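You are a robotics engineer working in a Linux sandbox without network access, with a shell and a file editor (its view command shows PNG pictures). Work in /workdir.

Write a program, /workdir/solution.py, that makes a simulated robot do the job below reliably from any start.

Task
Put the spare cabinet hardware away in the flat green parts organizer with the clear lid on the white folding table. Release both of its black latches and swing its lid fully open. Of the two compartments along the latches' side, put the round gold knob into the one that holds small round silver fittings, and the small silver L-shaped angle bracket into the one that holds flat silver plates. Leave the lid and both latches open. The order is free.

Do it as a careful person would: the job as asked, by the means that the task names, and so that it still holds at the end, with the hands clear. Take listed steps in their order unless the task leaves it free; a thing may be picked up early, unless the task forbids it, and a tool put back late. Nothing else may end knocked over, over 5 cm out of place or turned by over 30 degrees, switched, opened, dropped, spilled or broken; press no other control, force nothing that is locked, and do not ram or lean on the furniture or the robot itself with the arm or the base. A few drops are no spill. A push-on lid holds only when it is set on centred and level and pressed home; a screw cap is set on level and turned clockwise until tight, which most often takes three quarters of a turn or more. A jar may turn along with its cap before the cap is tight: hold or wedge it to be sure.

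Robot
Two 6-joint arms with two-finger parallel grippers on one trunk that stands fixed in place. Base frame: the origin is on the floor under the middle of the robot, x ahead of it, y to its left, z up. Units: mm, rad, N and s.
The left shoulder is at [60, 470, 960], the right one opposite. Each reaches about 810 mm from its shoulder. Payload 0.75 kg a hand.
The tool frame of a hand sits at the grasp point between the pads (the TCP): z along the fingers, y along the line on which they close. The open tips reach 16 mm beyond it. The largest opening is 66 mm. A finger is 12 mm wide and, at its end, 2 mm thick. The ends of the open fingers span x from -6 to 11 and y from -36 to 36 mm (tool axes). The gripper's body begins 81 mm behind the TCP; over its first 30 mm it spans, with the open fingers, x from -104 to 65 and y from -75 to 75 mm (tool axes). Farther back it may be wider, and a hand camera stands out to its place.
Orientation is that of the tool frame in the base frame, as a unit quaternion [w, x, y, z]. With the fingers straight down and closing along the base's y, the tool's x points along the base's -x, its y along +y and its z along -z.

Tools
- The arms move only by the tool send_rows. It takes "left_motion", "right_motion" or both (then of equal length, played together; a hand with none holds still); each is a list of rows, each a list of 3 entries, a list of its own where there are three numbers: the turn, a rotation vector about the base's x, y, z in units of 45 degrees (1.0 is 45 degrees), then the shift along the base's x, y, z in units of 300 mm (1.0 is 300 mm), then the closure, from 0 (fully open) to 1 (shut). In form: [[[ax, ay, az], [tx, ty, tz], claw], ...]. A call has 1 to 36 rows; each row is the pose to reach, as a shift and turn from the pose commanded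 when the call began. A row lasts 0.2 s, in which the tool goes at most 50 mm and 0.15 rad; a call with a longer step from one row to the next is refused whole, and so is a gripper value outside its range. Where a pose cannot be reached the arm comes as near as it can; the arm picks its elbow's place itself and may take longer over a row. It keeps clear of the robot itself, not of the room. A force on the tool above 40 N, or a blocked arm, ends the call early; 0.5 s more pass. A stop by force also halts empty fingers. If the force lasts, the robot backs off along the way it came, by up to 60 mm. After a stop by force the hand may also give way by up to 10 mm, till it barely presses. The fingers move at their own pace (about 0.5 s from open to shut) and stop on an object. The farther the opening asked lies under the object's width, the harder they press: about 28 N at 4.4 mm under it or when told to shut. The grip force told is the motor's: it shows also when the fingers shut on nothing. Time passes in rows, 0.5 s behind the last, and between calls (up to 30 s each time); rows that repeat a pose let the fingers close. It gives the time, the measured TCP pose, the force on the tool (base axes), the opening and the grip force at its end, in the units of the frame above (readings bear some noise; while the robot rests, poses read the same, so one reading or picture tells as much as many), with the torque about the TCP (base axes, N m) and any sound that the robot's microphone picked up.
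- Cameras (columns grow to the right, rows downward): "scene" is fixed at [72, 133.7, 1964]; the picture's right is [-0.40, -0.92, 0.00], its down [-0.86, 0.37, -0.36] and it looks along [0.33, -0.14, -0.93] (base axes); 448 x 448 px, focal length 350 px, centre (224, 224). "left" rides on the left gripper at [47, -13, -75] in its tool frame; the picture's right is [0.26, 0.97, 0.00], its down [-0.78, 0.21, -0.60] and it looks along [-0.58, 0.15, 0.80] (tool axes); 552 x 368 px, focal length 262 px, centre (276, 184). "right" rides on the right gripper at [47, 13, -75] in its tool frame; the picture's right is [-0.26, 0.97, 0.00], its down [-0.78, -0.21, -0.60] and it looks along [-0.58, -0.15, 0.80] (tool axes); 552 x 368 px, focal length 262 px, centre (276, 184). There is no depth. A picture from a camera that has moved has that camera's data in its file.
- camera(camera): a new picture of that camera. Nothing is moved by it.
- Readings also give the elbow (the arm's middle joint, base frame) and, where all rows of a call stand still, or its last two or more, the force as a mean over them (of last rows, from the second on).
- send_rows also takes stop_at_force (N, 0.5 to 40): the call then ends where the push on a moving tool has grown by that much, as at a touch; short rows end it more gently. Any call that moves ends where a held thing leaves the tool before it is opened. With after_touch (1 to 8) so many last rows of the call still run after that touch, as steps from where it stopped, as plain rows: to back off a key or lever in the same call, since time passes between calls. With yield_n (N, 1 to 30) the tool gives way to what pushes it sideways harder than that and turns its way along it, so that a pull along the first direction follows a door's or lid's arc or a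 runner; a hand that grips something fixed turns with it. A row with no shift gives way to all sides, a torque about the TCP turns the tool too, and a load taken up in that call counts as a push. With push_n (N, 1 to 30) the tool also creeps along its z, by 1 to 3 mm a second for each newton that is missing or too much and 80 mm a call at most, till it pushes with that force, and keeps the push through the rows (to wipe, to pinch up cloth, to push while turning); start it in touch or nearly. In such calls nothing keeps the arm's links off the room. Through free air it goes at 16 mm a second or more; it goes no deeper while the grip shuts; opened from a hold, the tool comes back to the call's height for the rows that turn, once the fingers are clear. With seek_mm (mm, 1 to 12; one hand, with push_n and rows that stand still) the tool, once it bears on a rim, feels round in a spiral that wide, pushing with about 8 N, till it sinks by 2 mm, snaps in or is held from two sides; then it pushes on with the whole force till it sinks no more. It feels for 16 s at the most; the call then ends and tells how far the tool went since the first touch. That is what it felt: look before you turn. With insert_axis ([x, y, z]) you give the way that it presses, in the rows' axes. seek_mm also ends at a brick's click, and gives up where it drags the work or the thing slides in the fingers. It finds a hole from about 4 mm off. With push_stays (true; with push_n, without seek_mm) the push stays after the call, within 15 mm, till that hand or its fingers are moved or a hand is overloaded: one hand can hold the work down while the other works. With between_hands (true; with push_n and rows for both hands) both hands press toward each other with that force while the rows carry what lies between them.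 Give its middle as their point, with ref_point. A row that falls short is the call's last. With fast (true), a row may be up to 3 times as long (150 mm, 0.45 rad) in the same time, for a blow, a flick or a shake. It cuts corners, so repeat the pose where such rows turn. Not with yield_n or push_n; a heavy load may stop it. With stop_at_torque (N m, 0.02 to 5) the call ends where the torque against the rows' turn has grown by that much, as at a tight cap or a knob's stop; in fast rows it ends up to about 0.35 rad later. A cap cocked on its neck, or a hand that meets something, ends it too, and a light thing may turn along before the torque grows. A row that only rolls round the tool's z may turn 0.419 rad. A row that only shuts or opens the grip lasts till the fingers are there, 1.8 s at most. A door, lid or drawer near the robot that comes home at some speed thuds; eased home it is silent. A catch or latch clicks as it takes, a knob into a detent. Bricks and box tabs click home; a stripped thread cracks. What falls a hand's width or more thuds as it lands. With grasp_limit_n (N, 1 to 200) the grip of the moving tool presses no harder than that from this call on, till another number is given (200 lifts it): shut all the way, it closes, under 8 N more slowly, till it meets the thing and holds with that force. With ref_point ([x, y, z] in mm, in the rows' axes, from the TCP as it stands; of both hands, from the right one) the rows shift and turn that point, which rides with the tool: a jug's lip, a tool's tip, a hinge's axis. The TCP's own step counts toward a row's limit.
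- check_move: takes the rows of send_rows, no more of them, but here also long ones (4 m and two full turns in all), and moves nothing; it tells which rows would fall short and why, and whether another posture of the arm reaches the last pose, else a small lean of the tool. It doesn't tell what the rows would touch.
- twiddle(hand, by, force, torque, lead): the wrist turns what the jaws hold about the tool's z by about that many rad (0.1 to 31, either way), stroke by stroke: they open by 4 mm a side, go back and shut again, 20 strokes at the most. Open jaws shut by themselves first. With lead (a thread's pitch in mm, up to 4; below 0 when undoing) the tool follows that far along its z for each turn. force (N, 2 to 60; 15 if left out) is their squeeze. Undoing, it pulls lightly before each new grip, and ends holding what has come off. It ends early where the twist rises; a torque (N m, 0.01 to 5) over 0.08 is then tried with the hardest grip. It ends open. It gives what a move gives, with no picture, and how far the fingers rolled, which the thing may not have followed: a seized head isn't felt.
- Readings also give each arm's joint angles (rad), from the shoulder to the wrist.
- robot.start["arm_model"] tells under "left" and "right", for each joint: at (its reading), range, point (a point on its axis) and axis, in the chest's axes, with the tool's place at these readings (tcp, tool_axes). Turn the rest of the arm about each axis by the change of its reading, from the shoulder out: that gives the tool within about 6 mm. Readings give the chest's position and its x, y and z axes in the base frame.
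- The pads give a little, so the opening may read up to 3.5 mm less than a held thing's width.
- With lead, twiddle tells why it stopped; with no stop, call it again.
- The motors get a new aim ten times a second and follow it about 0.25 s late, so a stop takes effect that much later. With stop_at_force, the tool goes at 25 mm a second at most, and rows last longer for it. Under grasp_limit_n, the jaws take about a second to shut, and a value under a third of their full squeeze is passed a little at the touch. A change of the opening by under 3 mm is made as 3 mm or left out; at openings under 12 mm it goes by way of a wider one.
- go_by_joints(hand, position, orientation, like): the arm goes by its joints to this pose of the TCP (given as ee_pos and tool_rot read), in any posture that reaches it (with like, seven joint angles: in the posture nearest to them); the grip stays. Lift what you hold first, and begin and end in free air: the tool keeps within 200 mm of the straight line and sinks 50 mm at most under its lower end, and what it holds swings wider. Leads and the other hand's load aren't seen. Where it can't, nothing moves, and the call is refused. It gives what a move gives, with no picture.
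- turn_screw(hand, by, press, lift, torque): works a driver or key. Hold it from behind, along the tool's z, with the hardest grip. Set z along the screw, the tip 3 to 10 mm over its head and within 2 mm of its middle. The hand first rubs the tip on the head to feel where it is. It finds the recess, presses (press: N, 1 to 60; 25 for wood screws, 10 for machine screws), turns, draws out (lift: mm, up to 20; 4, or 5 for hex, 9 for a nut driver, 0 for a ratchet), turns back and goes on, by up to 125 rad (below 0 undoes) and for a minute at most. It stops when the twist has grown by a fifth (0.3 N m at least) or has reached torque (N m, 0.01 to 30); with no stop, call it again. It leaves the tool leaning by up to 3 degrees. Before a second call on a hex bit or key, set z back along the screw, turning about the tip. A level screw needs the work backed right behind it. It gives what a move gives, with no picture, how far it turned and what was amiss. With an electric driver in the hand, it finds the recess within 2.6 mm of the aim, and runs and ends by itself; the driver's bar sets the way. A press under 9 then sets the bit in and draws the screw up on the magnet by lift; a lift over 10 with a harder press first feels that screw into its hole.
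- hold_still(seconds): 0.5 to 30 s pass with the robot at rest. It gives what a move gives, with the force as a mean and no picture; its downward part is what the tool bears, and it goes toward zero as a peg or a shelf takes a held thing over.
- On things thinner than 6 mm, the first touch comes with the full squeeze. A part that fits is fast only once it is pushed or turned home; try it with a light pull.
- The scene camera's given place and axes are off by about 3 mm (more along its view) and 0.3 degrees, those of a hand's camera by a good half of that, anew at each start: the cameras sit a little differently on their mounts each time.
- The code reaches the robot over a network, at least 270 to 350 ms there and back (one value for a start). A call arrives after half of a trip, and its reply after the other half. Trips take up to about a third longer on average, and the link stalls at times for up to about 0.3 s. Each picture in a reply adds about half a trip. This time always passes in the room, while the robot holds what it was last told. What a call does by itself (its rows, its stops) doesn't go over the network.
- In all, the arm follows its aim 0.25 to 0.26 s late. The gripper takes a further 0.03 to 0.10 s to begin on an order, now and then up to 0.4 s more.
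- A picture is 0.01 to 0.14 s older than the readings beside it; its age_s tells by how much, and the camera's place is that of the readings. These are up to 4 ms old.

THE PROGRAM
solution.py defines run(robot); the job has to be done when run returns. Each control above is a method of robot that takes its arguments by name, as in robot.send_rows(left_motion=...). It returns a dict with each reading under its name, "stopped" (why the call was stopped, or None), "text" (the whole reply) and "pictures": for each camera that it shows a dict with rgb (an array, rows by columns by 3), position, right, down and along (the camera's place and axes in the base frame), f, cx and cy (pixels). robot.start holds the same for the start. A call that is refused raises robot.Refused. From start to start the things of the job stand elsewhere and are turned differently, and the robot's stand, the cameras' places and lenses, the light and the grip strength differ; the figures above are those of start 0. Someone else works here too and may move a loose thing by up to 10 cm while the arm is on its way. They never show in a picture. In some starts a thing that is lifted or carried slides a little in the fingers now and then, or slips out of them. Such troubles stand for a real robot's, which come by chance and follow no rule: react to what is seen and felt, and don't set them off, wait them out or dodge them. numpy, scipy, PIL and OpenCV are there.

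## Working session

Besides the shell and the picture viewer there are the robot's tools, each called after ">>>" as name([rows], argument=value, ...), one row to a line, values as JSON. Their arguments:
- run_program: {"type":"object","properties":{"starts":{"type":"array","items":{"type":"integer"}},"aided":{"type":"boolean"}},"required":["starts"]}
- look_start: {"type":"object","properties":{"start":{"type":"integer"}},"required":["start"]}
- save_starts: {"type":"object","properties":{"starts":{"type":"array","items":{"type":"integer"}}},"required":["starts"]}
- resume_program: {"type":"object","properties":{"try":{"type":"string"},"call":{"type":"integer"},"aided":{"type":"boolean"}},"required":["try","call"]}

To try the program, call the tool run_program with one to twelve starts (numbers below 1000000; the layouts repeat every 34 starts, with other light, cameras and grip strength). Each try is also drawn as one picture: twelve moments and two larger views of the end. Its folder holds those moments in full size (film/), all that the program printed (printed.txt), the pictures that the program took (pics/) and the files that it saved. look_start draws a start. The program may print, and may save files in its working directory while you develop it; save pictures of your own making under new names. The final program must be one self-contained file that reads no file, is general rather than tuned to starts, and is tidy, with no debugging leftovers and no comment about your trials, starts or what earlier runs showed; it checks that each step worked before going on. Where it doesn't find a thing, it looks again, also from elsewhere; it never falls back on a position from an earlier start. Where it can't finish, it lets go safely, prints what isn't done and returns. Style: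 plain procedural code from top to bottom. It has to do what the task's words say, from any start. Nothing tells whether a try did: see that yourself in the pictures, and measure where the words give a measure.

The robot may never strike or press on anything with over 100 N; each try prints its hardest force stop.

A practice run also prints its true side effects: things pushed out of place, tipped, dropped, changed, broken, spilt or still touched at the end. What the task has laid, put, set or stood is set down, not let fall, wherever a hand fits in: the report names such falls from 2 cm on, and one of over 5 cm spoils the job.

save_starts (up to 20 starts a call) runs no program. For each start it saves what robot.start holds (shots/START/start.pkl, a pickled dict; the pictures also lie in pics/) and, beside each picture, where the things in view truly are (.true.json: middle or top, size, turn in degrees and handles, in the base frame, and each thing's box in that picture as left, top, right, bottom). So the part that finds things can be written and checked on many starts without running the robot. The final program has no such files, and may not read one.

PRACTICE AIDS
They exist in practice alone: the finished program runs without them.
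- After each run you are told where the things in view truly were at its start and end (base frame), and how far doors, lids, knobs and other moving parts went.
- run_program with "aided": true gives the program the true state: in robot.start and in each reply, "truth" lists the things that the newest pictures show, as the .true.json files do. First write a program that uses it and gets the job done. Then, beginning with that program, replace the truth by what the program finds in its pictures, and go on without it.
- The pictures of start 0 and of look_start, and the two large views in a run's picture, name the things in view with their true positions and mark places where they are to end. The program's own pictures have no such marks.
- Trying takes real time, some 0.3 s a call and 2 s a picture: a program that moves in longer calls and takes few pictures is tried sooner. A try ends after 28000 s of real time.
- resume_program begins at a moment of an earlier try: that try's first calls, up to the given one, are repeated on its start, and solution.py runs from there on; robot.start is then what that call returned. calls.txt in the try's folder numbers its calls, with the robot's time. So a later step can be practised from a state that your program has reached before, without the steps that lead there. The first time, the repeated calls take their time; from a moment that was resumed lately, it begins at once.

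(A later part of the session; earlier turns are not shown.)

```bash
cd /workdir; cat src/6_latch.py src/7_lid.py
```

```text
# ---------------------------------------------------------------- the latches

LATCH_OPEN = 48


def calibrate(hand):
    """Learn a hand's error from a wide view of the organizer, once."""
    for distance in (300, 240, 360):
        if now.calibrated[hand]:
            return
        goal = plan_view(hand, at(110, 0, LID_TOP), distance)
        if goal is not None:
            travel(hand, goal, 0)
            sight(hand, 1)
    if not now.calibrated[hand]:
        raise Trouble(f"the {hand} hand's camera doesn't find the organizer")


def behind_lip(side, way, R):
    """Tool position with the fingertips on the lid, just behind a latch's hook."""
    return on_tip(at(LATCH_LIP, side * LATCH_V, LID_TOP) - 15 * way / (way @ now.axes[:, 0])[..., None], R)


def plan_spread(hand, side, misses=0):
    """A tool attitude whose fingers open along the latch's way, the outer one a little off the lid."""
    heading, tilt, sense = grid(np.arange(-12, 13, 4), np.arange(-40, 41, 5), [0, 1])
    way = apply(turn(Z, np.radians(heading)), now.axes[:, 0])
    R = np.stack([np.cross(way, -Z), way, 0 * way - Z], -1) @ turn(Z, np.pi * sense)
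    R = turn(np.cross(way, Z), np.radians(7)) @ turn(way, np.radians(tilt)) @ R
    p, gaze = behind_lip(side, way, R), apply(R, mount(hand)[1][:, 2])
    q = solve(hand, np.stack([p + 60 * Z, p - 15 * Z, p + 62 * way - 20 * Z, p + 40 * way + 60 * Z], 1), R[:, None])
    cost = 0.012 * tilt ** 2 + 0.06 * heading ** 2 + strain(q).max(1) + np.abs(q[:, 0, 5] - joints(hand)[5])
    cost += 60 * np.maximum(gaze[:, 2] + 0.75, 0) + 4 * (1 + side * gaze @ now.axes[:, 1]) + variety(misses, len(cost))
    cost[~continuous(q)] = np.inf
    boxes = neighbour_boxes() + ([] if lid_is_shut() else lid_boxes(now.lid))
    k = first_that(cost, lambda i: room_gap(hand, q[i], 50, boxes).min(1) > 14)
    return None if k is None else SimpleNamespace(cost=cost[k], hand=hand, R=R[k], way=way[k])


def over_latch(plan, side, out):
    """Sight the organizer from above a latch and `out` mm outside it. Returns the view, or None."""
    goal = solve(plan.hand, behind_lip(side, plan.way, plan.R) + 60 * Z + out * plan.way, plan.R, 1)
    if np.isnan(goal).any():
        return None
    travel(plan.hand, goal, 0)
    angles = (0, 35, 60) if out else (now.latch[side],)
    return sight(plan.hand, 8, [{**now.latch, side: angle} for angle in angles])


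def see_latch(plan, side, expected):
    """Measure how far a latch is open."""
    for out in (40, 25, 10):
        view = over_latch(plan, side, out)
        angle = None if view is None else latch_angle(view, side, expected)
        if angle is not None:
            now.latch[side] = angle
            dump_latch(view, side, plan.hand)
            note('latch', side, angle)
            return
        track(12)
    raise Trouble("a latch can't be seen")


def lean_of(plan):
    return np.degrees(pose(plan.hand)[1][2, 1] * np.sign(plan.way @ plan.R[:, 1]))


def spread(plan, side, lean, force):
    """Bear on the lid with one finger and push the latch off with the other by opening the hand.

    Returns False if the force's limit has ended it.
    """
    hand, axis = plan.hand, np.cross(plan.way, Z)
    reach(hand, behind_lip(side, plan.way, plan.R) + 5 * Z, plan.R, claw=1 - 13 / 66, exact=True)
    tell(hand, 'set %.1f' % lean_of(plan))
    done = nudge(hand, rows=7, **pressing(force))
    tell(hand, 'pressed %.1f' % lean_of(plan))
    for _ in range(3):
        if done and abs(lean - lean_of(plan)) > 0.6:
            done = nudge(hand, spin=np.radians(np.clip(2 * (lean - lean_of(plan)), -4, 5)) * axis, rows=3, **pressing(force))
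            tell(hand, 'lean %.1f' % lean_of(plan))
    for opening, shift in ((26, 5), (37, 7), (48, 8)):
        if done:
            spin = np.radians(np.clip(lean - 0.06 * (opening - 26) - lean_of(plan), -2, 2)) * axis
            done = nudge(hand, shift * plan.way, spin, 3, 1 - opening / 66, **pressing(force))
            tell(hand, 'open %.1f' % lean_of(plan))
    spy(hand)
    for _ in range(4):
        if done and width(hand) < 44:
            done = nudge(hand, np.cross(0.12 * axis, 15 * (plan.way + Z)), 0.12 * axis, 3, **pressing(force))
            tell(hand, 'lever %.1f' % lean_of(plan))
    # The outer fingertip may be caught under the hook: shutting the hand toward it sets it free.
    nudge(hand, rows=3, **pressing(3))
    nudge(hand, (width(hand) / 2 - 2) * plan.way + 14 * Z, rows=6, claw=1)
    tell(hand, 'shut %.1f' % lean_of(plan))
    rise(hand, 60)
    return done


def flatten(plan, side):
    """Push a latch that stands partly open on to its stop, with the shut fingertips behind its hook."""
    hand, first = plan.hand, 166 if lid_is_shut() else 132 + 0.7 * now.latch[side]
    path = on_tip(at([first, first, 181, 192, 182], side * LATCH_V, [990, 967, 959, 943, 966]), plan.R)
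    reach(hand, path[0], plan.R, claw=1, exact=True)
    path = solve(hand, path, plan.R, 1)
    if follow(hand, path[1:-1]):
        settle(hand, path[-2], 2.5)
        tell(hand, 'flat')
        follow(hand, path[-1:])
    spy(hand)
    rise(hand, 50)


def take_turn(hand):
    park(OTHER[hand])
    calibrate(hand)


def open_latch(side):
    """Push a latch off the lid and on to its stop, until it is seen to be open."""
    leans, force, pushes, misses = [6.5, 7.5, 5.5, 8, 6.5, 5, 7], 13, 0, 0
    for _ in range(12):
        plan = best_of(plan_spread(hand, side, misses) for hand in HANDS)
        if plan is None:
            make_room()
            continue
        note('spread', side, plan.hand, plan.cost, tilt_of(plan.R))
        take_turn(plan.hand)
        if over_latch(plan, side, 0) is None:
            track(12)
            misses += 1
            continue
        if now.latch[side] > 10 or not lid_is_shut():
            flatten(plan, side)
            see_latch(plan, side, 60)
            pushes += 1
        elif leans:
            force = np.clip(force + (3 if spread(plan, side, leans.pop(0), force) else -3), 8, 19).item()
            see_latch(plan, side, 45)
        if pushes and now.latch[side] >= 60 - 8 * pushes:
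            return
    raise Trouble("a latch doesn't open")


def check_latches(closely):
    """Push open again any latch that has been brushed; a hand's camera tells that better than the scene's."""
    view = track(4)
    for side, angle in [(side, latch_angle(view, side, now.latch[side])) for side in now.latch]:
        note('check latch', side, angle)
        if angle is not None and angle < LATCH_OPEN:
            now.latch[side] = angle
        plan = best_of(plan_spread(hand, side) for hand in HANDS)
        if plan is not None and (closely or now.latch[side] < LATCH_OPEN):
            with suppress(Trouble):
                take_turn(plan.hand)
                see_latch(plan, side, 55)
        if now.latch[side] < LATCH_OPEN:
            open_latch(side)


# ---------------------------------------------------------------- the lid

TAB_PINCH, FULLY_OPEN, OPEN_ENOUGH = np.array([166.0, 0, 961]), 105, 98


def on_lid(points, angles):
    """Where points (..., 3) of the shut lid are at each of the angles, as (..., angle, 3)."""
    return np.stack([origin + points @ axes.T for origin, axes in map(lid_frame, angles)], -2)


def lid_angle(view, angles):
    """The angle at which a picture shows the lid's tab; None if it shows it at none of them."""
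    values, shifts = [], now.axes[:, 1] * np.arange(-8, 8.1, 2)[:, None, None]
    for angle in angles:
        marks = outline(view, [(TAB, lid_boxes(angle)[1])])
        values.append(support(view, marks, marks.points + shifts, 0.8).max() if len(marks.kind) > 25 else 0)
    k = np.argmax(values - 0.005 * np.abs(angles - now.lid))
    note('lid angle', angles[k], values[k], angles[np.argmax(values)], max(values))
    return angles[k] if values[k] > 0.55 else None


def see_lid(doubt):
    """Measure the lid's angle, from above or else with a hand's camera."""
    angles = np.arange(max(now.lid - doubt, 0), min(now.lid + doubt, FULLY_OPEN + 3), 0.5)
    angle = lid_angle(track(10), angles)
    target = on_lid(TAB_PINCH, [now.lid])[0]
    hand = min(HANDS, key=lambda hand: (not now.calibrated[hand], norm(target - SHOULDER[hand])))
    for distance in (280, 380, 200):
        if angle is None:
            goal = plan_view(hand, target, distance, unit(target - SHOULDER[hand] - 400 * Z))
            if goal is not None:
                travel(hand, goal, 0)
                angle = lid_angle(look(hand), angles)
    return angle


def plan_lift(hand, misses=0):
    """A way to pinch the lid's tab across its width, which nearly fills the open hand, and raise it.

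    The hand comes down rolled: one finger passes the tab's end wide and moves up to it, then the other one follows.
    """
    tilt, lead, sense, steps = grid(np.arange(10, 65, 6), [-1, 1], [-1, 1], [0, 1, 2])
    out, across = now.axes[:, 0], now.axes[:, 1]
    level = tool_axes(np.arctan2(sense * across[1], sense * across[0]), np.radians(sense * tilt))
    aside, back = lead[:, None] * across, -level[:, :, 2]
    rolled = turn(np.cross(back, aside), np.radians(15)) @ level
    R = np.stack([rolled] * 4 + [level] * 8, 1)
    angles = np.linspace(0, [20, 28, 36], 6).T
    tab = np.array([on_lid(TAB_PINCH, row) for row in angles])[steps]
    wide, high = np.array([[7, 7, 7, -2, -2], [60, 14, -7, -7, -9]])[:, :, None]
    finger = tab[:, :1] + (30 + wide) * aside[:, None] + high * back[:, None] + 1.5 * out
    way_in = finger - 33 * (lead * sense)[:, None, None] * R[:, :5, :, 1] - apply(R[:, :5], TIP)
    p = tab - 10 * back[:, None] - apply(level, TIP)[:, None]
    p = np.concatenate([way_in, p, p[:, -1:] + 18 * back[:, None] + 22 * unit(tab[:, -1:] - at(*LID_HINGE))], 1)
    q = solve(hand, p, R)
    cost = 0.008 * (tilt - 24) ** 2 + strain(q).max(1) + 4 * (2 - steps) + np.abs(q[:, 0, 5] - joints(hand)[5])
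    cost += 20 * np.maximum(apply(rolled, mount(hand)[1][:, 2])[:, 2] + 0.5, 0) + variety(misses, len(cost))
    k = np.flatnonzero(continuous(q))
    gap = np.minimum(room_gap(hand, q[k], 66, neighbour_boxes(45), FINGERS).min(1) - 8,
                     room_gap(hand, q[k, :6], 66, case_boxes() + lid_boxes(0), FINGERS).min(1) - 6)
    if not np.any(gap > 0):
        return None
    cost[k] += np.where(gap > 0, np.maximum(12 - gap, 0), np.inf)
    k = k[np.argmin(cost[k])]
    return plan_of(hand, cost[k], p[k], R[k], last=angles[steps[k], -1], tilt=tilt[k], roll=lead[k])


def lift(plan):
    """Pinch the tab, raise it and let it go."""
    hand = plan.hand
    travel(hand, path_of(plan)[0], 0)
    if sight(hand, 6) is None:
        return
    follow(hand, path_of(plan)[1:2])
    sight(hand, 2)
    path, held = path_of(plan), True
    for q in path[1:6]:
        if held:
            follow(hand, q[None])
            settle(hand, q, 2.5)
            p, R = true_pose(hand, q)
            held = (p - pose(hand)[0]) @ R[:, 2] < 6
            tell(hand, 'to tab')
    spy(hand)
    if held:
        grip(hand, 0, grasp_limit_n=16)
        held = 44 < width(hand) < 62
        tell(hand, 'pinch')
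    if held:
        follow(hand, path[6:-1])
        tell(hand, 'raised')
        now.lid = plan.last if width(hand) > 30 else now.lid
    grip(hand, 66, grasp_limit_n=200)
    if held:
        follow(hand, path[-1:])
    else:
        reach(hand, pose(hand)[0] - 50 * pose(hand)[1][:, 2])
    spy(hand)


def plan_swing(hand, last=FULLY_OPEN):
    """A way to push the partly open lid on to an angle, from inside with the shut fingertips."""
    angles = np.linspace(min(now.lid, 80) - 9, last, 9)
    R = attitudes(105, 15, 6)
    k, u, v, share = grid(range(len(R)), [70, 120], [-85, 0, 85], [0, 0.5, 1])
    keep = tilt_of(R)[k] > 40
    k, u, v, share = k[keep], u[keep], v[keep], share[keep]
    R = turn(-now.axes[:, 1], np.radians(share[:, None] * (angles - last))) @ R[k, None]
    into = (R[..., 2] * np.array([lid_frame(angle)[1][:, 2] for angle in angles])).sum(-1)
    keep = into.min(1) > -0.05
    R, u, v = R[keep], u[keep], v[keep]
    tips = on_lid(np.stack([u, v, 0 * u + 950], -1), angles)
    tips = np.concatenate([tips[:, :1] - 60 * R[:, :1, :, 2], tips], 1)
    R = np.concatenate([R[:, :1], R], 1)
    p = tips - apply(R, TIP)
    q = solve(hand, p, R)
    cost = 0.2 * (120 - u) + 0.05 * np.abs(v) + strain(q).max(1) + 3 * norm(np.diff(q, axis=1)).sum(1)
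    cost += 4 * norm(q[:, 0] - PARKED[hand]) + 0.1 * np.maximum(150 - (tips - 215 * R[..., 2])[..., 0].min(1), 0)
    cost[~continuous(q)] = np.inf

    def clear(i):
        gap = room_gap(hand, q[i], 0, neighbour_boxes(45) + organizer_boxes()[:-2]).min(1) - 20
        gap = np.minimum(gap, room_gap(hand, q[i, :2], 0, lid_boxes(now.lid)).min(1) - 20)
        for step, angle in enumerate(angles):
            gap = np.minimum(gap, room_gap(hand, q[i, step + 1], 0, lid_boxes(angle), FINGERS) - 10)
        return gap > 0

    k = first_that(cost, clear, most=1200)
    return None if k is None else plan_of(hand, cost[k], p[k], R[k], last=last, u=u[k], v=v[k])


def swing(plan):
    """Push the lid over, and come back the same way."""
    hand, path = plan.hand, path_of(plan)
    travel(hand, path[0], 1)
    if follow(hand, path[1:]):
        settle(hand, path[-1], 4)
    p, R = pose(hand)
    tip = (p + R @ TIP - at(*LID_HINGE)) @ now.axes
    now.lid = np.clip(np.degrees(np.arctan2(tip[2], tip[0])), now.lid, FULLY_OPEN)
    tell(hand, 'swung %.1f' % np.degrees(np.arctan2(tip[2], tip[0])))
    spy('scene')
    anchor(hand)
    follow(hand, path[np.nanargmin(norm(path - joints(hand)))::-1])


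def open_lid():
    """Raise the lid by its tab and push it over, until it is seen to be fully open."""
    last, swings, misses = FULLY_OPEN - 0.5, 0, 0
    for _ in range(9):
        shut = lid_is_shut()
        plan = best_of(plan_lift(hand, misses) if shut else plan_swing(hand, last) for hand in HANDS)
        if plan is None:
            make_room()
            continue
        note('lift' if shut else 'swing', plan.hand, plan.cost, *[(k, getattr(plan, k)) for k in ('tilt', 'roll', 'last', 'u', 'v') if hasattr(plan, k)])
        take_turn(plan.hand)
        if shut:
            lift(plan)
        else:
            swing(plan)
            swings += 1
        angle = see_lid(45)
        now.lid = min(now.lid if angle is None else angle, FULLY_OPEN)
        if now.lid >= max(FULLY_OPEN - 1 - 2 * swings, OPEN_ENOUGH):
            return
        if lid_is_shut():
            misses += 1
            check_latches(misses > 1)
            make_room()
        elif not shut:
            last = min(last + min(FULLY_OPEN - now.lid, 4), FULLY_OPEN + 5)
    raise Trouble("the lid doesn't open")
```

```bash
cd /workdir; cat src/8_carry.py src/9b_main.py
```

```text
# ---------------------------------------------------------------- the knob and the bracket

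def loose_things():
    """The two things to put away, how they are pinched, and the ways in which they may lie."""
    knob = SimpleNamespace(name="knob", ways=24, width=31, rest=6, side=1, lies=[
        SimpleNamespace(shape=KNOB, turns=1, scatter=0, low=[-13, -13, 0], high=[13, 13, 27], grip=[0, 0, 23])])
    bracket = SimpleNamespace(name="bracket", ways=2, width=2, rest=12, side=-1, lies=[
        SimpleNamespace(shape=BRACKET, turns=12, scatter=0, low=[-20, -15, 0], high=[20, 15, 40], grip=[-19, 0, 27]),
        SimpleNamespace(shape=TIPPED, turns=1200, scatter=28, low=[-20, -20, 0], high=[20, 20, 30], grip=[-19, 7, 24])])
    for thing in (knob, bracket):
        thing.spot, thing.lie, thing.levels, thing.seen_elsewhere = None, thing.lies[0], [TABLE], False
    return [knob, bracket]


def thing_box(thing):
    return box(thing.spot[:3], turn(Z, thing.spot[3]), thing.lie.low, thing.lie.high)


def other_things(thing):
    return [thing_box(other) for other in now.things if other is not thing and other.spot is not None]


def standing(thing, spot):
    """The thing as it would be at another spot."""
    return SimpleNamespace(**{**vars(thing), "spot": spot})


def corners_of(thing):
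    return placed(block(thing.lie.low, thing.lie.high), thing.spot)


def spot_in(view, thing, radius):
    """Look for a thing in a picture, within a radius of where it was. Returns whether it is found.

    Only a close view tells whether it has tipped over.
    """
    centre = now.origin if thing.spot is None else thing.spot[:3]

    def search(lie, level):
        def allowed(points):
            in_reach = (points[..., 0] > now.edge - 15) & (points[..., 0] < now.edge + 320)
            there = off_organizer(points) & in_reach if level == TABLE else ~off_organizer(points)
            return there & (norm(points[..., :2] - centre[:2]) < radius)

        return locate([view], lie.shape, allowed, lie.turns, 8, level, lie.scatter)

    for lie in thing.lies if view.close else [thing.lie]:
        spot, area = max((search(lie, level) for level in thing.levels), key=lambda found: found[1])
        note('spot', thing.name, spot, area, 'tipped' * bool(lie.scatter))
        dump_spot(view, thing, radius)
        if area > 170:
            thing.spot = spot if lie.turns > 1 or thing.spot is None else np.append(spot[:3], thing.spot[3])
            thing.lie, thing.levels = lie, [spot[2]]
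            return True
    return False


def peer(thing, place, distance, radii):
    """Look for a thing from above a place, in widening circles round where it was. Returns whether it is found."""
    hand, inside = "left" if place[1] > -60 else "right", not off_organizer(place)
    take_turn(hand)
    goal = plan_view(hand, np.append(place[:2], RIM if inside else TABLE), distance, between=inside)
    if goal is None:
        return False
    travel(hand, goal, 0)
    view = look(hand)
    return any(spot_in(view, thing, radius) for radius in radii)


def find(thing, view):
    """Find a thing in a scene picture, or else by sweeping round its place with the hands' cameras."""
    if spot_in(view, thing, 350 if thing.spot is None else 130):
        return
    centre = now.origin + TABLE * Z if thing.spot is None else thing.spot[:3]
    places = np.stack(grid([now.edge + 70, now.edge + 220], centre[1] + np.arange(-320, 321, 160), [TABLE]), -1)
    places = [centre] * 2 * (thing.spot is not None) + list(places[off_organizer(places)])
    if max(thing.levels) > TABLE:
        places += list(at(*grid([-75, 75], [-57, 57], [TABLE])))
    for k, place in enumerate(sorted(places, key=lambda place: norm(place - centre))):
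        if peer(thing, place, 260 + 50 * (k % 2), [80, 400]):
            return
    raise Trouble(f"the {thing.name} isn't found")


def plan_grasp(hand, thing, tilt, others):
    """A way to come down on a thing with the fingers leaning by `tilt` about the line on which they close.

    Between the case's walls, the hand opens less, leans farther and passes closer.
    """
    inside = thing.spot[2] == FLOOR
    leans, opening, spare = (np.arange(-30, 31, 10), thing.width + 11, -2) if inside else ([0, -12, 12], thing.width + 25, 4)
    heading, lean = grid(np.arange(thing.ways) * 2 * np.pi / thing.ways, leans)
    R = tool_axes(thing.spot[3] + heading, np.radians(tilt)) @ turn(X, np.radians(lean))
    back, tall, up = -R[:, :, 2], obstacles(thing.spot[2]), (105 if inside else 55) * Z
    if not inside and box_gap(np.linspace(corners_of(thing), corners_of(thing) + up, 6)[1:], tall).min() < 3:
        return None
    p = placed(thing.lie.grip, thing.spot) + np.stack([50 * back + up - 30 * Z, 40 * back, 0 * back, 0 * back + up], 1)
    q = solve(hand, p, R[:, None])
    cost = strain(q).max(1) + np.abs(q[:, 0, 5]) + 3 * np.abs(q[:, 0, 3]) + 8 * np.maximum(q[:, 0, 4] - 1.7, 0)
    k = np.flatnonzero(continuous(q))
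    gap = np.minimum(room_gap(hand, q[k], opening, tall + others).min(1) - spare,
                     room_gap(hand, q[k], opening, neighbour_boxes(35) + organizer_boxes(), FINGERS).min(1) - 6)
    if not np.any(gap > 0):
        return None
    cost[k] += np.where(gap > 0, np.maximum(14 - gap, 0), np.inf) + 0.7 * np.abs(lean[k])
    k = k[np.argmin(cost[k])]
    return SimpleNamespace(cost=cost[k], hand=hand, p=p[k], R=R[k], opening=opening)


def plan_release(grasp, thing, goal, others):
    """A way to set a grasped thing down upright on one of a goal's places."""
    hand, boxes = grasp.hand, obstacles(goal.level) + others
    corners = corners_of(thing) - thing.spot[:3]
    k, yaw = grid(range(len(goal.places)), np.radians(np.arange(0, 360, 15)))
    spin, places = turn(Z, yaw), goal.places[k]
    R = spin @ grasp.R
    back = np.array([45, 20, 0])[:, None] * (Z - R[:, None, :, 2])
    p = (places + apply(spin, placed(thing.lie.grip, thing.spot) - thing.spot[:3]))[:, None] + back
    q = solve(hand, p, R[:, None])
    cost = goal.dislike[k] + strain(q).max(1) + np.abs(q[:, 0, 5]) + 3 * np.abs(q[:, 0, 3])
    cost[~continuous(q)] = np.inf
    held = (places[:, None] + corners @ inverse(spin))[:, None] + back[:, :, None]

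    def clear(i):
        return ((room_gap(hand, q[i], thing.width + 14, boxes).min(1) > 7) & (box_gap(held[i], boxes).min((1, 2)) > 9)
                & (room_gap(hand, q[i], thing.width + 14, neighbour_boxes(35) + organizer_boxes(), FINGERS).min(1) > 7))

    k = first_that(cost, clear)
    return None if k is None else plan_of(hand, cost[k], p[k], R[k], spot=np.array([*places[k, :2], goal.level, thing.spot[3] + yaw[k]]))


def plan_carry(thing, goal, others):
    """The cheapest pair of a grasp and a release."""
    best = None
    for tilt in sorted(range(-48, 49, 8), key=abs):
        for hand in HANDS:
            cost = 0.012 * tilt ** 2
            grasp = plan_grasp(hand, thing, tilt, others) if best is None or cost < best.cost else None
            release = grasp and plan_release(grasp, thing, goal, others)
            if release:
                cost += grasp.cost + release.cost
                best = best_of([best, SimpleNamespace(cost=cost, hand=hand, grasp=grasp, release=release, tilt=tilt)])
    return best


def compartment(thing):
    """The goal of setting a thing into its compartment."""
    u, v, drop = grid([-24, 0, 24], [-14, 0, 14], [0, 10, 24])
    return SimpleNamespace(places=at(74.5 + u, 57 * thing.side + v, FLOOR + thing.rest + drop), level=FLOOR,
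                           dislike=0.2 * np.hypot(u, v) + 0.08 * drop ** 2 + 0.03 * np.abs(u * v))


def in_compartment(thing):
    return np.all(np.abs((thing.spot[:3] - at(74.5, 57 * thing.side, FLOOR)) @ now.axes) < [74, 56, 1])


def lid_top():
    """The goal of setting a thing on the shut lid, where both hands get at it."""
    places = at(*grid(np.arange(-120, 101, 30), np.arange(-84, 85, 28), [LID_TOP]))
    dislike = np.max([norm(places - SHOULDER[hand]) for hand in HANDS], 0) / 3
    return SimpleNamespace(places=places, level=LID_TOP, dislike=dislike - dislike.min())


def table_place(place):
    return SimpleNamespace(places=place[None], level=TABLE, dislike=np.zeros(1))


def pick(thing, grasp):
    """Close in on a thing by the hand's camera, pinch it and lift it. Returns whether it is in the hand."""
    hand, planned, lie = grasp.hand, thing.spot, thing.lie

    def path():
        spin = turn(Z, thing.spot[3] - planned[3])
        return solve(hand, (grasp.p - planned[:3]) @ spin.T + thing.spot[:3], spin @ grasp.R, 1)

    travel(hand, path()[0], 1 - grasp.opening / 66)
    if not spot_in(look(hand), thing, 110) and not thing.seen_elsewhere:
        find(thing, track(4))
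        thing.seen_elsewhere = peer(thing, thing.spot[:3], 230, [30]) or norm(thing.spot[:3] - planned[:3]) < 14
        return False
    for step in (1, 2):
        shifted = norm(thing.spot[:3] - planned[:3]) > 14 or np.cos(thing.spot[3] - planned[3]) < 0.93
        if shifted or thing.lie is not lie or np.isnan(path()).any():
            return False
        if step == 2:
            settle(hand, path()[1])
        follow(hand, np.linspace(joints(hand), path()[step], 3)[1:])
        settle(hand, path()[step], 2.5)
        if step == 1:
            spot_in(look(hand), thing, 25)
    tell(hand, 'at thing')
    grip(hand, 0)
    tell(hand, 'gripped')
    now.loaded[hand], thing.seen_elsewhere, thing.taken_from = thing, False, path()[3]
    if holds(hand):
        follow(hand, path()[3:])
    if holds(hand):
        return True
    note('NOT HELD', bool(now.loaded[hand]))
    lost(thing, hand)
    grip(hand, grasp.opening)
    rise(hand, grasp.p[3, 2] + 10 - pose(hand)[0][2])
    find(thing, track(4))
    return False


def holds(hand):
    """Whether a hand still has its load: empty fingers shut all the way."""
    return bool(now.loaded[hand]) and width(hand) > 0.4


def lost(thing, hand):
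    """A thing has left the hand: it lies somewhere below."""
    thing.spot = np.array([*pose(hand)[0][:2], TABLE, thing.spot[3]])
    thing.levels, now.loaded[hand] = [TABLE, LID_TOP if lid_is_shut() else FLOOR], None
    note('LOST', thing.name, pose(hand)[0])


def put(thing, release):
    """Take the held thing to its place and let go of it there. Returns whether it is seen to lie there."""
    hand, done = release.hand, 0
    travel(hand, path_of(release)[0])
    if holds(hand) and release.spot[2] > TABLE:
        sight(hand, 2)
    path = path_of(release)
    while holds(hand) and done < len(path):
        if follow(hand, path[done, None]):
            settle(hand, path[done], 2.5)
        done += 1
    arrived, now.loaded[hand] = holds(hand), None
    tell(hand, 'put')
    if arrived:
        grip(hand, max(thing.width, width(hand)) + 14)
        thing.spot, thing.levels = release.spot, [release.spot[2]]
    else:
        lost(thing, hand)
    anchor(hand)
    if done > 1:
        follow(hand, path[done - 2::-1])
    spy(hand)
    if not arrived:
        find(thing, track(4))
    elif not spot_in(look(hand), thing, 50) and not spot_in(track(4), thing, 50):
        print(f"The {thing.name} isn't seen where it was set down.")
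    return arrived


def draw_out(thing):
    """Draw a thing out of a corner of the case toward the compartment's middle, under the shut fingertips."""
    top = thing.spot[:3] + thing.lie.high[2] * Z
    way = at(*np.sign((top - now.origin) @ now.axes)[:2] * [75, 57], top[2]) - top
    R = attitudes(50, 10, 12)[:, None]
    p = on_tip(top + np.array([80 * Z, 10 * Z + 4 * unit(way), way, way + 80 * Z]), R)
    for hand in sorted(HANDS, key=lambda hand: norm(top - SHOULDER[hand])):
        q = solve(hand, p, R)
        cost = np.where(continuous(q), tilt_of(R[:, 0]) + strain(q).max(1), np.inf)
        k = first_that(cost, lambda i: room_gap(hand, q[i], 0, obstacles(FLOOR)).min(1) > 1)
        if k is not None:
            take_turn(hand)
            travel(hand, q[k, 0], 1)
            follow(hand, q[k, 1:2])
            settle(hand, q[k, 1])
            tell(hand, 'over')
            if nudge(hand, rows=12, **pressing(4)):
                tell(hand, 'on')
                nudge(hand, way, rows=10, **pressing(4))
            tell(hand, 'drawn')
            rise(hand, 80)
            return find(thing, track(4))


def carry(thing, goal_of):
    """Take a thing to a goal. Returns False if no hand can."""
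    for _ in range(8):
        plan = plan_carry(thing, goal_of(), other_things(thing))
        if plan is None:
            return False
        note('carry', thing.name, plan.hand, plan.cost, plan.tilt, plan.release.spot)
        take_turn(plan.hand)
        if pick(thing, plan.grasp) and put(thing, plan.release):
            return True
    raise Trouble(f"the {thing.name} can't be picked up")


# ---------------------------------------------------------------- the job

def seen_floor(view, side):
    """Points just over a front compartment's floor that a picture shows past the walls."""
    points = at(*grid(np.arange(20, 131, 2.0), side * np.arange(16, 99, 2.0), [FLOOR + 8]))
    rim = (on_level(view, project(view, points), RIM) - at(74.5, 57 * side, RIM)) @ now.axes
    return points[in_sight(view, points) & np.all(np.abs(rim[:, :2]) < [71, 54], -1)]


def tell_compartments(view):
    """The plates cover much more of their compartment's floor with silver than the round fittings do."""
    silver = {}
    for side in (-1, 1):
        shine = sample(view.light - 3 * view.green, project(view, seen_floor(view, side)))
        silver[side] = np.percentile(shine, 78) - np.percentile(shine, 45) if len(shine) > 300 else 0
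    knob, bracket = now.things
    bracket.side = max(silver, key=silver.get)
    knob.side = -bracket.side
    note('silver', silver[-1], silver[1])


def put_away(thing):
    for _ in range(4):
        carried = carry(thing, lambda: compartment(thing))
        if in_compartment(thing):
            now.things = [other for other in now.things if other is not thing]
            return
        if not carried and thing.spot[2] == FLOOR:
            draw_out(thing)
        elif not carried:
            back_off(thing)
    raise Trouble(f"no hand can bring the {thing.name} to its compartment")


def out_of_place(margin=0):
    shift, yaw = offset_to(*(now.home or (now.origin, now.axes)))
    return bool(norm(shift) > 44 - margin or abs(yaw) > 26 - margin)


def set_back():
    """Slide the organizer back toward where it stood, if it has got too far from there."""
    def costs():
        yield from standing_costs()
        shift, yaw = offset_to(*now.home)
        yield 10 * max(norm(shift) - 34, 0) + 10 * max(abs(yaw) - 20, 0) + abs(offset_to(*present)[1])

    for _ in range(2):
        if now.home is not None:
            track(6)
            note('home', offset_to(*now.home)[0] @ now.axes, offset_to(*now.home)[1])
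        if not out_of_place():
            return
        present = now.origin, now.axes
        slide(*best_pose(costs), lambda: not out_of_place(3) and lid_gap(now.lid) > 5)


def check_lid():
    """Sliding the organizer may have let its lid sink back."""
    angle = see_lid(12) or see_lid(FULLY_OPEN)
    now.lid = now.lid if angle is None else min(angle, FULLY_OPEN)
    if now.lid < OPEN_ENOUGH:
        raise Trouble("the lid hasn't stayed open")


def get_bearings():
    """Find the organizer and what stands round it, and keep its pose as its home."""
    view = look("scene")
    if not find_organizer(view):
        for hand in HANDS:
            follow(hand, PARKED[hand][None])
        raise Trouble("the organizer isn't found")
    survey(view, now.beside)
    now.home = now.origin, now.axes


def do_job():
    """Do whatever is left of the job."""
    if now.home is None:
        get_bearings()
    if len(now.things) == 2:
        tell_compartments(track(4))
    if lid_is_shut() and min(now.latch.values()) < 30:
        make_room()
        for side in (1, -1):
            if now.latch[side] < 30:
                open_latch(side)
    if now.lid < OPEN_ENOUGH:
        make_room()
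        open_lid()
    view = track(4)
    if len(now.things) == 2:
        tell_compartments(view)
    for thing in now.things:
        find(thing, view)
    for thing in sorted(now.things, key=lambda thing: delivery_cost(thing, other_things(thing), {})):
        put_away(thing)
    for closely in (True, False):
        check_latches(closely)
        set_back()
    check_lid()
    track(4)


def let_go(hand):
    """Set down whatever a hand holds, if it can where it took it; open the fingers and lift them clear."""
    thing = now.loaded[hand]
    if thing:
        with suppress(Trouble):
            travel(hand, thing.taken_from)
        nudge(hand, (TABLE - pose(hand)[0][2]) * Z, stop_at_force=15)
        lost(thing, hand)
    nudge(hand, rows=3, claw=max(1 - (width(hand) + 16) / 66, 0))
    rise(hand, max(1040 - pose(hand)[0][2], 0))


def left_undone():
    left = [f"the {thing.name} isn't put away" for thing in now.things]
    left += ["a latch isn't open" for angle in now.latch.values() if angle < 35]
    left += ["the lid isn't fully open"] * bool(now.lid < OPEN_ENOUGH)
    return left + ["the organizer isn't back in its place"] * out_of_place()


def set_up(robot):
    now.robot, now.reading = robot, robot.start
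    now.offset, now.bias = ({hand: np.zeros(size) for hand in HANDS} for size in (3, 6))
    now.adrift, now.calibrated, now.loaded = (dict.fromkeys(HANDS, value) for value in (False, False, None))
    now.aim, now.claw = {hand: joints(hand) for hand in HANDS}, dict.fromkeys(HANDS, 0.0)
    now.latch, now.lid, now.things, now.table_views = {-1: 0.0, 1: 0.0}, 0.0, loose_things(), {}
    now.origin, now.axes, now.home, now.firmness = 0 * Z, np.eye(3), None, 1.0
    now.random = np.random.default_rng(0)
    now.beside = view_of("left", robot.start["pictures"]["left"])


def run(robot):
    set_up(robot)
    dev_start(robot)
    for step in [do_job] * 4 + [set_back] * 2:
        try:
            step()
            break
        except (Trouble, ValueError, robot.Refused) as trouble:
            say(f"Setback: {trouble}.")
            dev_trace()
            for hand in HANDS:
                with suppress(robot.Refused):
                    let_go(hand)
    for what in left_undone():
        say(f"Not done: {what}.")
    dev_end()
```

```bash
cd /workdir; cat src/9a_room.py; cat src/x_aid.py; cat dev/e22.py
```

```text
# ---------------------------------------------------------------- making room

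GYRATION = 125.0
OPEN = dict(lid=FULLY_OPEN, latch={-1: 60, 1: 60})


def offset_to(origin, axes):
    """Shift, and turn in degrees, from the organizer's pose to another one."""
    return origin - now.origin, np.degrees(rotvec(axes @ now.axes.T)[2])


def shifted_by(shift, spin):
    """The organizer's pose after a shift and a turn in rad."""
    return dict(origin=now.origin + shift, axes=turn(Z, spin) @ now.axes)


def case_gap():
    """Clearance between the case, with its latches, and the tall things."""
    case = at(*grid(np.arange(-166, 175, 17), np.arange(-121, 122, 22), [900, 960]))
    latches = at(*grid([174 + 0.55 * max(now.latch.values())], np.arange(-85, 86, 17), [945]))
    return box_gap(np.vstack([case, latches]), neighbour_boxes()[1:]).min()


def lid_gap(angle):
    lid = np.stack(grid(np.arange(-160, 170, 12), np.arange(-120, 121, 12), [LID_TOP]), -1)
    return box_gap(on_lid(lid, [angle]), neighbour_boxes()[1:]).min()


def gap_after(shift, spin):
    return supposing(lambda: min(case_gap(), lid_gap(now.lid)), **shifted_by(shift, spin))


def next_leg(shift, yaw):
    """The first leg of a slide: where the straight way is tight, the turn is made at a place with more room."""
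    goal = np.array([shift[0], shift[1], GYRATION * np.radians(yaw)])
    need = min(gap_after(shift, np.radians(yaw)), 8 if lid_is_shut() else 20) - 2
    places = [distance * turn(Z, heading) @ X for distance, heading in zip(*grid([25, 45, 65, 85], np.arange(12) * np.pi / 6))]

    def cost(way):
        legs = list(zip([0 * Z] + way, way))
        poses = np.concatenate([np.linspace(a, b, int(norm(b - a) / 14) + 2)[1:] for a, b in legs])
        tight = sum(max(need - gap_after(p * [1, 1, 0], p[2] / GYRATION), 0) for p in poses)
        overhang = now.edge + 70 - now.origin[0] - poses[:, 0].min()
        return sum(10 + 0.15 * norm(b - a) for a, b in legs) + 1.5 * tight + 2 * max(overhang, 0)

    ways = [[goal], [goal * Z, goal]] + [[place, place + goal * Z, goal] for place in places]
    leg = min(ways, key=cost)[0]
    leg /= max(1, abs(np.degrees(leg[2] / GYRATION)) / 25, norm(leg[:2]) / 70)
    note('leg', leg @ now.axes)
    return leg * [1, 1, 0], leg[2] / GYRATION


def plan_drag(hand, origin, axes):
    """A point by which a hand can draw the organizer toward a pose.

    Under fingertips on the shut lid it swings round like a trailer. Pinched by a divider, it can also be
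    turned with the hand, as far as the grip is firm.
    """
    shut, (shift, yaw) = lid_is_shut(), offset_to(origin, axes)
    if shut:
        u, v, z = grid(np.arange(-125, 126, 25), np.arange(-90, 91, 30), [LID_TOP])
        R = attitudes(40, 10, 8)
        i, k = grid(range(len(u)), range(len(R)))
        R = R[k]
    else:
        u, v, z = np.array([[u, 0, 926] for u in (-90, -65, -35, 35, 75, 115)] + [[-2, v, 926] for v in (-82, -35, 35, 82)]).T
        i, tilt, sense = grid(range(len(u)), np.radians(np.arange(-40, 41, 10)), [0, np.pi])
        R = tool_axes(rotvec(now.axes)[2] + sense + np.pi / 2 * (v[i] == 0), tilt)
    start = at(u, v, z)
    way, arm = origin + np.stack([u, v, z], -1) @ axes.T - start, start - at(0, 0, z)
    spin = np.cross(arm, way)[:, 2] / (GYRATION ** 2 + norm(arm) ** 2)
    forced = (0 if shut else now.firmness) * (np.radians(yaw) - spin)
    spin, twist = spin + forced, (not shut) * (spin + forced)
    slide = way + arm - apply(turn(Z, spin), arm)
    cost = np.hypot(norm(slide - shift), GYRATION * (spin - np.radians(yaw))) + 0.2 * GYRATION * np.abs(forced)
    cost -= 0.03 * (arm * unit(way + 1e-6)).sum(-1)
    for share in (0.5, 1):
        cost += [1.5 * max(8 - gap_after(share * a, share * b), 0) for a, b in zip(slide, spin)]
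    cost[np.minimum(start, start + way)[:, 0] < now.edge + 15] = np.inf
    R = turn(Z, twist[:, None] * [0, 0, 1, 1])[i] @ R[:, None]
    p = on_tip(np.stack([start + 55 * Z, start, start + way, start + way + 55 * Z], 1)[i], R)
    q = solve(hand, p, R)
    cost = cost[i] + 0.004 * tilt_of(R[:, 0]) ** 2 + strain(q).max(1) + np.abs(q[:, 0, 5] - joints(hand)[5])
    cost[~continuous(q)] = np.inf

    def clear(j):
        centres, radii = body(hand, q[j], 30)
        # At the end of the way, the organizer and its lid have moved along.
        centres[:, 2:] = now.origin + (centres[:, 2:] - now.origin - slide[i[j], None, None]) @ turn(Z, spin[i[j], None])
        return ((room_gap(hand, q[j], 30, neighbour_boxes()).min(1) > 18)
                & ((box_gap(centres, organizer_boxes()) - radii)[..., FINGERS:].min((1, 2)) > 12))

    k = first_that(cost, clear)
    if k is not None:
        return plan_of(hand, cost[k], p[k], R[k], way=p[k, 2] - p[k, 1], twist=twist[i[k]], slide=slide[i[k]], spin=spin[i[k]])


def plan_leg(shift, spin):
    """The drag that gains most for its cost: over a whole leg of a slide, or over a part of it."""
    best = None
    for share in (1, 0.6, 0.3):
        if best is None or best.cost > 15 / share:
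            plan = best_of(plan_drag(hand, **shifted_by(share * shift, share * spin)) for hand in HANDS)
            if plan is not None:
                plan.cost = (plan.cost + 10) / share
            best = best_of([best, plan])
    return best


def drag(plan):
    """Press on the lid, or pinch a divider, and move the hand until it has gone the planned way."""
    hand, shut = plan.hand, lid_is_shut()
    options = pressing(9) if shut else {}
    travel(hand, path_of(plan)[0], 1 if shut else 1 - 30 / 66)
    follow(hand, path_of(plan, 4 * Z)[1:2])
    nudge(hand, rows=6, claw=1, **options)
    goal, attitude = pose(hand)[0] + plan.way, turn(Z, plan.twist) @ pose(hand)[1]
    tell(hand, 'drag')
    for _ in range(4):
        way = (goal - pose(hand)[0]) * [1, 1, 0]
        twist = 0 if shut else rotvec(attitude @ pose(hand)[1].T)[2]
        size = norm(way) + GYRATION * abs(twist)
        if size < 3 or width(hand) > 5.5 or not nudge(hand, way, twist * Z, int(size / 8) + 2, **options):
            break
    tell(hand, 'dragged')
    if width(hand) > 5.5:
        now.firmness = 0.3
    if not shut:
        nudge(hand, rows=2, claw=1 - 30 / 66)
    shift_organizer(*plan.slide[:2], plan.spin)
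    rise(hand, 55)
    if not shut:
        sight_from_above(look("scene"), 8, 0.6)


def slide(origin, axes, far_enough=lambda: False):
    """Slide the organizer over the table to a pose, in moderate steps."""
    shift, yaw = offset_to(origin, axes)
    for _ in range(5 + int(abs(yaw) / 15 + norm(shift) / 50)):
        note('slide left', shift @ now.axes, yaw)
        if norm(shift) < 5 and abs(yaw) < 2.5 or far_enough():
            return
        plan = plan_leg(*next_leg(shift, yaw))
        if plan is None:
            return
        take_turn(plan.hand)
        drag(plan)
        track(8)
        spy('scene')
        shift, yaw = offset_to(origin, axes)


def cost_of(plans):
    plan = best_of(plans)
    return np.inf if plan is None else plan.cost


def standing_costs():
    """Costs of the organizer's pose as such: near the tall things, the table's edge, or far from its home."""
    gap = case_gap()
    yield np.inf if gap < 4 else max(14 - gap, 0)
    gap = lid_gap(FULLY_OPEN)
    yield 1.2 * max(22 - gap, 0) + 6 * max(8 - gap, 0)
    yield 3 * max(now.edge + 75 - now.origin[0], 0)
    shift, yaw = offset_to(*now.home)
    yield 0.5 * max(norm(shift) - 30, 0) + max(abs(yaw) - 15, 0)


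def release_cost(thing, hand):
    """Least cost for a hand of setting a thing into its compartment, wherever it may come from."""
    best = np.inf
    for tilt in (0, 16, -16, 32, -32, 40, -40):
        if 0.012 * tilt ** 2 < best:
            grasp = SimpleNamespace(hand=hand, R=tool_axes(thing.spot[3], np.radians(tilt)))
            best = min(best, 0.012 * tilt ** 2 + cost_of([plan_release(grasp, thing, compartment(thing), [])]))
    return best


def in_the_way(thing):
    return thing.spot[2] == LID_TOP or box_gap(corners_of(thing), case_boxes()).min() < 14


def working_costs():
    """Costs of the steps that are left, with the organizer where it stands."""
    yield from standing_costs()
    for side in now.latch:
        if now.latch[side] < LATCH_OPEN:
            yield 2 * max(now.edge - 12 - at(130, side * LATCH_V, 0)[0], 0)
            yield cost_of(plan_spread(hand, side) for hand in HANDS)
    if lid_is_shut():
        yield cost_of(plan_lift(hand) for hand in HANDS)
    for thing in now.things:
        yield 15 * in_the_way(thing)
        yield supposing(lambda: min(release_cost(thing, hand) + 25 * (norm(thing.spot[:3] - SHOULDER[hand]) > 640)
                                    for hand in HANDS), **OPEN)
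    if now.lid < FULLY_OPEN - 3:
        yield supposing(lambda: 0.2 * cost_of(plan_swing(hand) for hand in HANDS), lid=max(now.lid, 20))


def best_pose(costs):
    """The pose near its home at which some costs, and that of sliding the organizer there, are least."""
    def total(origin, axes, bound):
        shift, yaw = offset_to(origin, axes)
        value = 12 * (origin is not now.origin) + 0.12 * norm(shift) + 0.4 * abs(yaw)

        def add_up(value=value):
            for cost in costs():
                value += cost
                if value >= bound:
                    break
            return value

        return value if value >= bound else supposing(add_up, origin=origin, axes=axes)

    best = total(now.origin, now.axes, np.inf), now.origin, now.axes
    rounds = [(grid([0, 22, 38, 56], np.arange(0, 360, 45), [0, -14, 14, -28, 28]), now.home),
              (grid([40, 68], np.arange(0, 360, 45), [-42, 42, -56, 56]), now.home),
              (grid([0, 9], np.arange(0, 360, 60), [0, -6, 6]), None)]
    for moves, centre in rounds:
        origin, axes = centre or best[1:]
        for distance, heading, yaw in sorted(zip(*moves), key=lambda move: abs(move[2])):
            if distance or not heading:
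                trial = origin + distance * turn(Z, np.radians(heading)) @ axes[:, 0], turn(Z, np.radians(yaw)) @ axes
                best = min(best, (total(*trial, best[0]), *trial), key=lambda found: found[0])
    note('best pose', best[0], (best[1] - now.home[0]) @ now.home[1], np.degrees(rotvec(best[2] @ now.home[1].T)[2]))
    return best[1:]


def table_views(hand):
    """Close views of the table on a hand's own side; they are taken once."""
    if hand not in now.table_views:
        now.table_views[hand] = []
        take_turn(hand)
        for x in (120, 250):
            goal = plan_view(hand, np.array([now.edge + x, SHOULDER[hand][1], TABLE]), 380,
                             extra=lambda R: 60 * np.abs(apply(R, mount(hand)[1][:, 0])[:, 0]))
            if goal is not None:
                travel(hand, goal, 0)
                now.table_views[hand].append(look(hand))
    return now.table_views[hand]


def bare_places(views):
    """Places on the table, how far from bare it looks round each, and how far away large unknown things are."""
    x, y = np.meshgrid(np.arange(now.edge - 20, now.edge + 480, 3.0), np.arange(-900, 900, 3.0))
    points = np.stack([x, y, 0 * x + TABLE], -1)
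    known = grown(organizer_boxes() + neighbour_boxes()[1:], 20)
    disc = cv2.getStructuringElement(cv2.MORPH_ELLIPSE, (19, 19))
    marked, large = np.full(x.shape, np.nan), np.zeros(x.shape, np.uint8)
    for view in views:
        pixels = project(view, points)
        seen = in_sight(view, points) & np.isinf(ray_depths(view, pixels.reshape(-1, 2), known).min(-1)).reshape(x.shape)
        light, coloured = sample(view.light, pixels), 1 - sample(tint(view, "white"), pixels)
        rough = np.abs(cv2.GaussianBlur(light, (0, 0), 0.7) - cv2.GaussianBlur(light, (0, 0), 4))
        marked = np.where(seen, np.fmax(marked, np.maximum(coloured, np.clip(rough / 0.06 - 0.5, 0, 1))), marked)
        large |= cv2.morphologyEx(np.uint8(seen & (coloured > 0.9) & (x > now.edge + 30)), cv2.MORPH_OPEN, disc)
    marked = cv2.filter2D(np.nan_to_num(marked, nan=1), -1, disc / disc.sum())
    apart = 3 * cv2.distanceTransform(1 - large, cv2.DIST_L2, 3)
    return points[::5, ::5].reshape(-1, 3), marked[::5, ::5].ravel(), apart[::5, ::5].ravel()


def delivery_cost(thing, others, final):
    """Cost of putting a thing away once the organizer is in its final state, which must leave the thing alone."""
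    def question():
        return np.inf if in_the_way(thing) else min(cost_of([plan_carry(thing, compartment(thing), others)]), 200)

    return supposing(question, **final)


def transfer_cost(thing, place, others):
    """Cost of bringing a thing to a place on the table: at once, or by way of the lid."""
    if plan_carry(thing, table_place(place), others):
        return 0
    on_lid = standing(thing, np.array([*now.origin[:2], LID_TOP, thing.spot[3]]))
    return 25 if thing.spot[2] == TABLE and plan_carry(on_lid, table_place(place), others) else np.inf


def better_place(thing, view, final):
    """A bare place on the table from which a thing can be put away, and what it costs."""
    releases = {hand: supposing(lambda: release_cost(thing, hand), **final) for hand in HANDS}
    hands = [hand for hand in HANDS if releases[hand] < min(releases.values()) + 25]
    places, marked, apart = bare_places([view] + [close for hand in hands for close in table_views(hand)])
    dump('place', view=view, thing=thing, final=final)
    others = other_things(thing)
    room = np.minimum(box_gap(places + 70 * Z, organizer_boxes()), box_gap(places + 20 * Z, others) - 10)
    room = np.minimum(room, supposing(lambda: box_gap(places + 70 * Z, organizer_boxes()), **final))
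    over = supposing(lambda: box_gap(places + 220 * Z, organizer_boxes() + neighbour_boxes()[1:]), **final)
    cost = (150 * marked + 0.5 * np.maximum(70 - room, 0) + 0.3 * np.maximum(110 - over, 0) + 0.4 * np.maximum(130 - apart, 0)
            + 0.4 * np.maximum(now.edge + 65 - places[:, 0], 0) + 0.03 * norm(places - thing.spot[:3]))
    cost[(marked > 0.2) | (room < 40) | (places[:, 0] < now.edge + 35)] = np.inf
    least = cost + np.min([releases[hand] + 0.2 * np.maximum(norm(places - SHOULDER[hand]) - 540, 0) for hand in HANDS], 0)
    best = np.inf, None
    for _ in range(16):
        k = np.argmin(least)
        if least[k] >= best[0]:
            break
        yaws = (0, np.pi / 2)[:min(thing.lie.turns, 2)]
        delivery = min(delivery_cost(standing(thing, np.append(places[k], yaw)), others, final) for yaw in yaws)
        value = cost[k] + delivery + transfer_cost(thing, places[k], others)
        best = min(best, (value, places[k]), key=lambda found: found[0])
        least[norm(places - places[k]) < 40] = np.inf
    note('better place', thing.name, *best)
    return best


def back_off(thing):
    """Slide the organizer away from a thing that it keeps the hands from."""
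    def costs():
        yield next(standing_costs())
        yield np.inf if box_gap(corners_of(thing), case_boxes()).min() < 10 else 0
        if lid_is_shut():
            yield 2 * cost_of(plan_grasp(hand, thing, tilt, other_things(thing)) for hand in HANDS for tilt in (0, -16, 16))
        else:
            yield from standing_costs()
            yield cost_of([plan_carry(thing, compartment(thing), other_things(thing))])

    slide(*best_pose(costs))


def clear_away(thing, final):
    """Move a thing that would be in the organizer's way, or out of reach, to a better place."""
    for _ in range(5):
        cost = delivery_cost(thing, other_things(thing), final)
        note('delivery', thing.name, cost)
        if cost < 50:
            return
        value, place = better_place(thing, track(4), final)
        if value >= cost:
            break
        if not carry(thing, lambda: table_place(place)) and not carry(thing, lid_top):
            back_off(thing)
    if thing.spot[2] == LID_TOP:
        raise Trouble(f"the {thing.name} can't be taken off the lid")


def make_room():
    """Bring the organizer, and the things beside it, to where the steps that are left can be done."""
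    view = track(8)
    for thing in now.things:
        find(thing, view)
    origin, axes = best_pose(working_costs)
    if lid_is_shut():
        for thing in now.things:
            clear_away(thing, dict(origin=origin, axes=axes, **OPEN))
    slide(origin, axes)

# ======== dev helpers
import pickle, time
from PIL import Image
np.set_printoptions(precision=1, suppress=True, linewidth=170)
def truth(r,name):
    t=r.get('truth') or []
    if isinstance(t,dict): t=t['things']
    for x in t:
        if x['name']==name: return x
def parts(r):
    return [(x['name'][10:],x.get('now')) if 'now' in x else (x['centre'][:2],x['yaw']) for x in r['truth'] if x['name'].startswith('organizer ') or x['name']=='parts organizer']
def true_org(r):
    l=truth(r,'organizer lid'); a=np.array(l['axis']); u=unit([-a[1],a[0],0])
    o=np.array(l['pivot'])+161*u; o[2]=0
    return o,np.column_stack([u,np.cross(Z,u),Z])
def snap(c,name):
    r=dict(now.robot.camera(camera=c))
    r['state']={k:v for k,v in now.reading.items() if k not in('pictures','text','truth')}
    pickle.dump(r,open(name+'.pkl','wb')); Image.fromarray(r['pictures'][c]['rgb']).save(name+'.png')
    return r
import builtins
LOG=[]
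def print(*a):
    LOG.append(1)
    with open('log.txt','a') as f: builtins.print(*a,file=f)
def say(*a): print(*a); builtins.print(*a)
def begin(robot):
    now.robot, now.reading = robot, robot.start
    now.offset={h:np.zeros(3) for h in HANDS}; now.bias={h:np.zeros(6) for h in HANDS}
    now.aim={h:joints(h) for h in HANDS}; now.claw={h:0. for h in HANDS}; now.adrift={h:False for h in HANDS}; now.edge=260; now.loaded={h:False for h in HANDS}; now.calibrated={h:False for h in HANDS}; now.latch={-1:0.,1:0.}; now.lid=0.; now.cup=now.driver=None
def tell(h,tag=''):
    p,R=pose(h); t=now.reading['text']
    print(tag,h,'t',now.reading['t'],'tip',now.axes.T@(p+R@TIP-now.origin),'F',now.reading[h+'_force'],'w',width(h),now.reading['stopped'] or '', '' if t.startswith('t:') else t.split('t: ')[0], [l for l in t.split('\n') if 'sound' in l] or '')
def note(*a): print('   ',*[('%.2f'%x if isinstance(x,(float,np.floating)) else np.round(np.array(x,float),2).tolist() if isinstance(x,list) else x) for x in a])
def spy(c='left'):
    if 'truth' not in now.robot.start: return
    r=now.robot.camera(camera=c); out=[]
    for x in r['truth']:
        if x['name'].startswith('organizer ') and 'now' in x: out.append('%s %.0f'%(x['name'][10:],x['now']))
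    if truth(r,'organizer lid'):
        o,A=true_org(r); out+=['moved',(o-now.true0[0])@now.true0[1][:,:2],'%.1f'%np.degrees(rotvec(A@now.true0[1].T)[2])]
    print('      TRUE',*out)
def start_up(robot):
    begin(robot)
    if 'truth' in robot.start: now.true0=true_org(robot.start)
    V={c:view_of(c,p) for c,p in robot.start['pictures'].items()}
    find_organizer(V['scene']); survey(V['scene'],V['left'])

def dump_latch(view,side,hand):
    if 'truth' not in now.robot.start: return
    r=now.robot.camera(camera=hand); x=truth(r,'organizer %s latch'%('right' if side>0 else 'left'))
    if x: pickle.dump(dict(view={k:(v.astype('float16') if getattr(v,'size',0)>99 else v) for k,v in vars(view).items()},origin=now.origin,axes=now.axes,side=side,angle=x['now'],latch=dict(now.latch)),open('latch%03d.pkl'%len(LOG),'wb'))

def dump(name,**more):
    pack=lambda v:SimpleNamespace(**{k:(x.astype('float16') if getattr(x,'size',0)>999 else x) for k,x in vars(v).items()})
    st={k:v for k,v in vars(now).items() if k not in('robot','table_views','reading','last_pic')}
    st['reading']={k:v for k,v in now.reading.items() if k not in('pictures','truth')}
    st['table_views']={h:[pack(v) for v in vs] for h,vs in now.table_views.items()}
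    pickle.dump(dict(state=st,**{k:pack(v) if hasattr(v,'light') else v for k,v in more.items()}),open('%s%03d.pkl'%(name,len(LOG)),'wb'))

def dump_spot(view,thing,radius):
    if 'truth' not in now.robot.start or thing.name!='bracket': return
    x=truth(now.last_pic,'angle bracket')
    pickle.dump(dict(view={k:(v.astype('float16') if getattr(v,'size',0)>999 else v) for k,v in vars(view).items()},origin=now.origin,axes=now.axes,edge=now.edge,spot=thing.spot,levels=thing.levels,radius=radius,true=x),open('spot%03d.pkl'%len(LOG),'wb'))

def dev_trace():
    import traceback; print(traceback.format_exc()[-700:])

def dev_start(robot):
    if 'truth' in robot.start: now.true0=true_org(robot.start)
    pickle.dump(robot.start,open('start.pkl','wb'))
    class Wrap:
        def __getattr__(s,k): return getattr(robot,k)
        def camera(s,**k): now.last_pic=robot.camera(**k); return now.last_pic
    now.robot=Wrap(); now.last_pic=robot.start
def dev_end():
    spy('scene'); say('cpu %.0f t %.0f'%(time.process_time(),now.reading['t']))
_run=run
def run(robot):
    try: _run(robot)
    except Exception:
        import traceback; say(traceback.format_exc())
```

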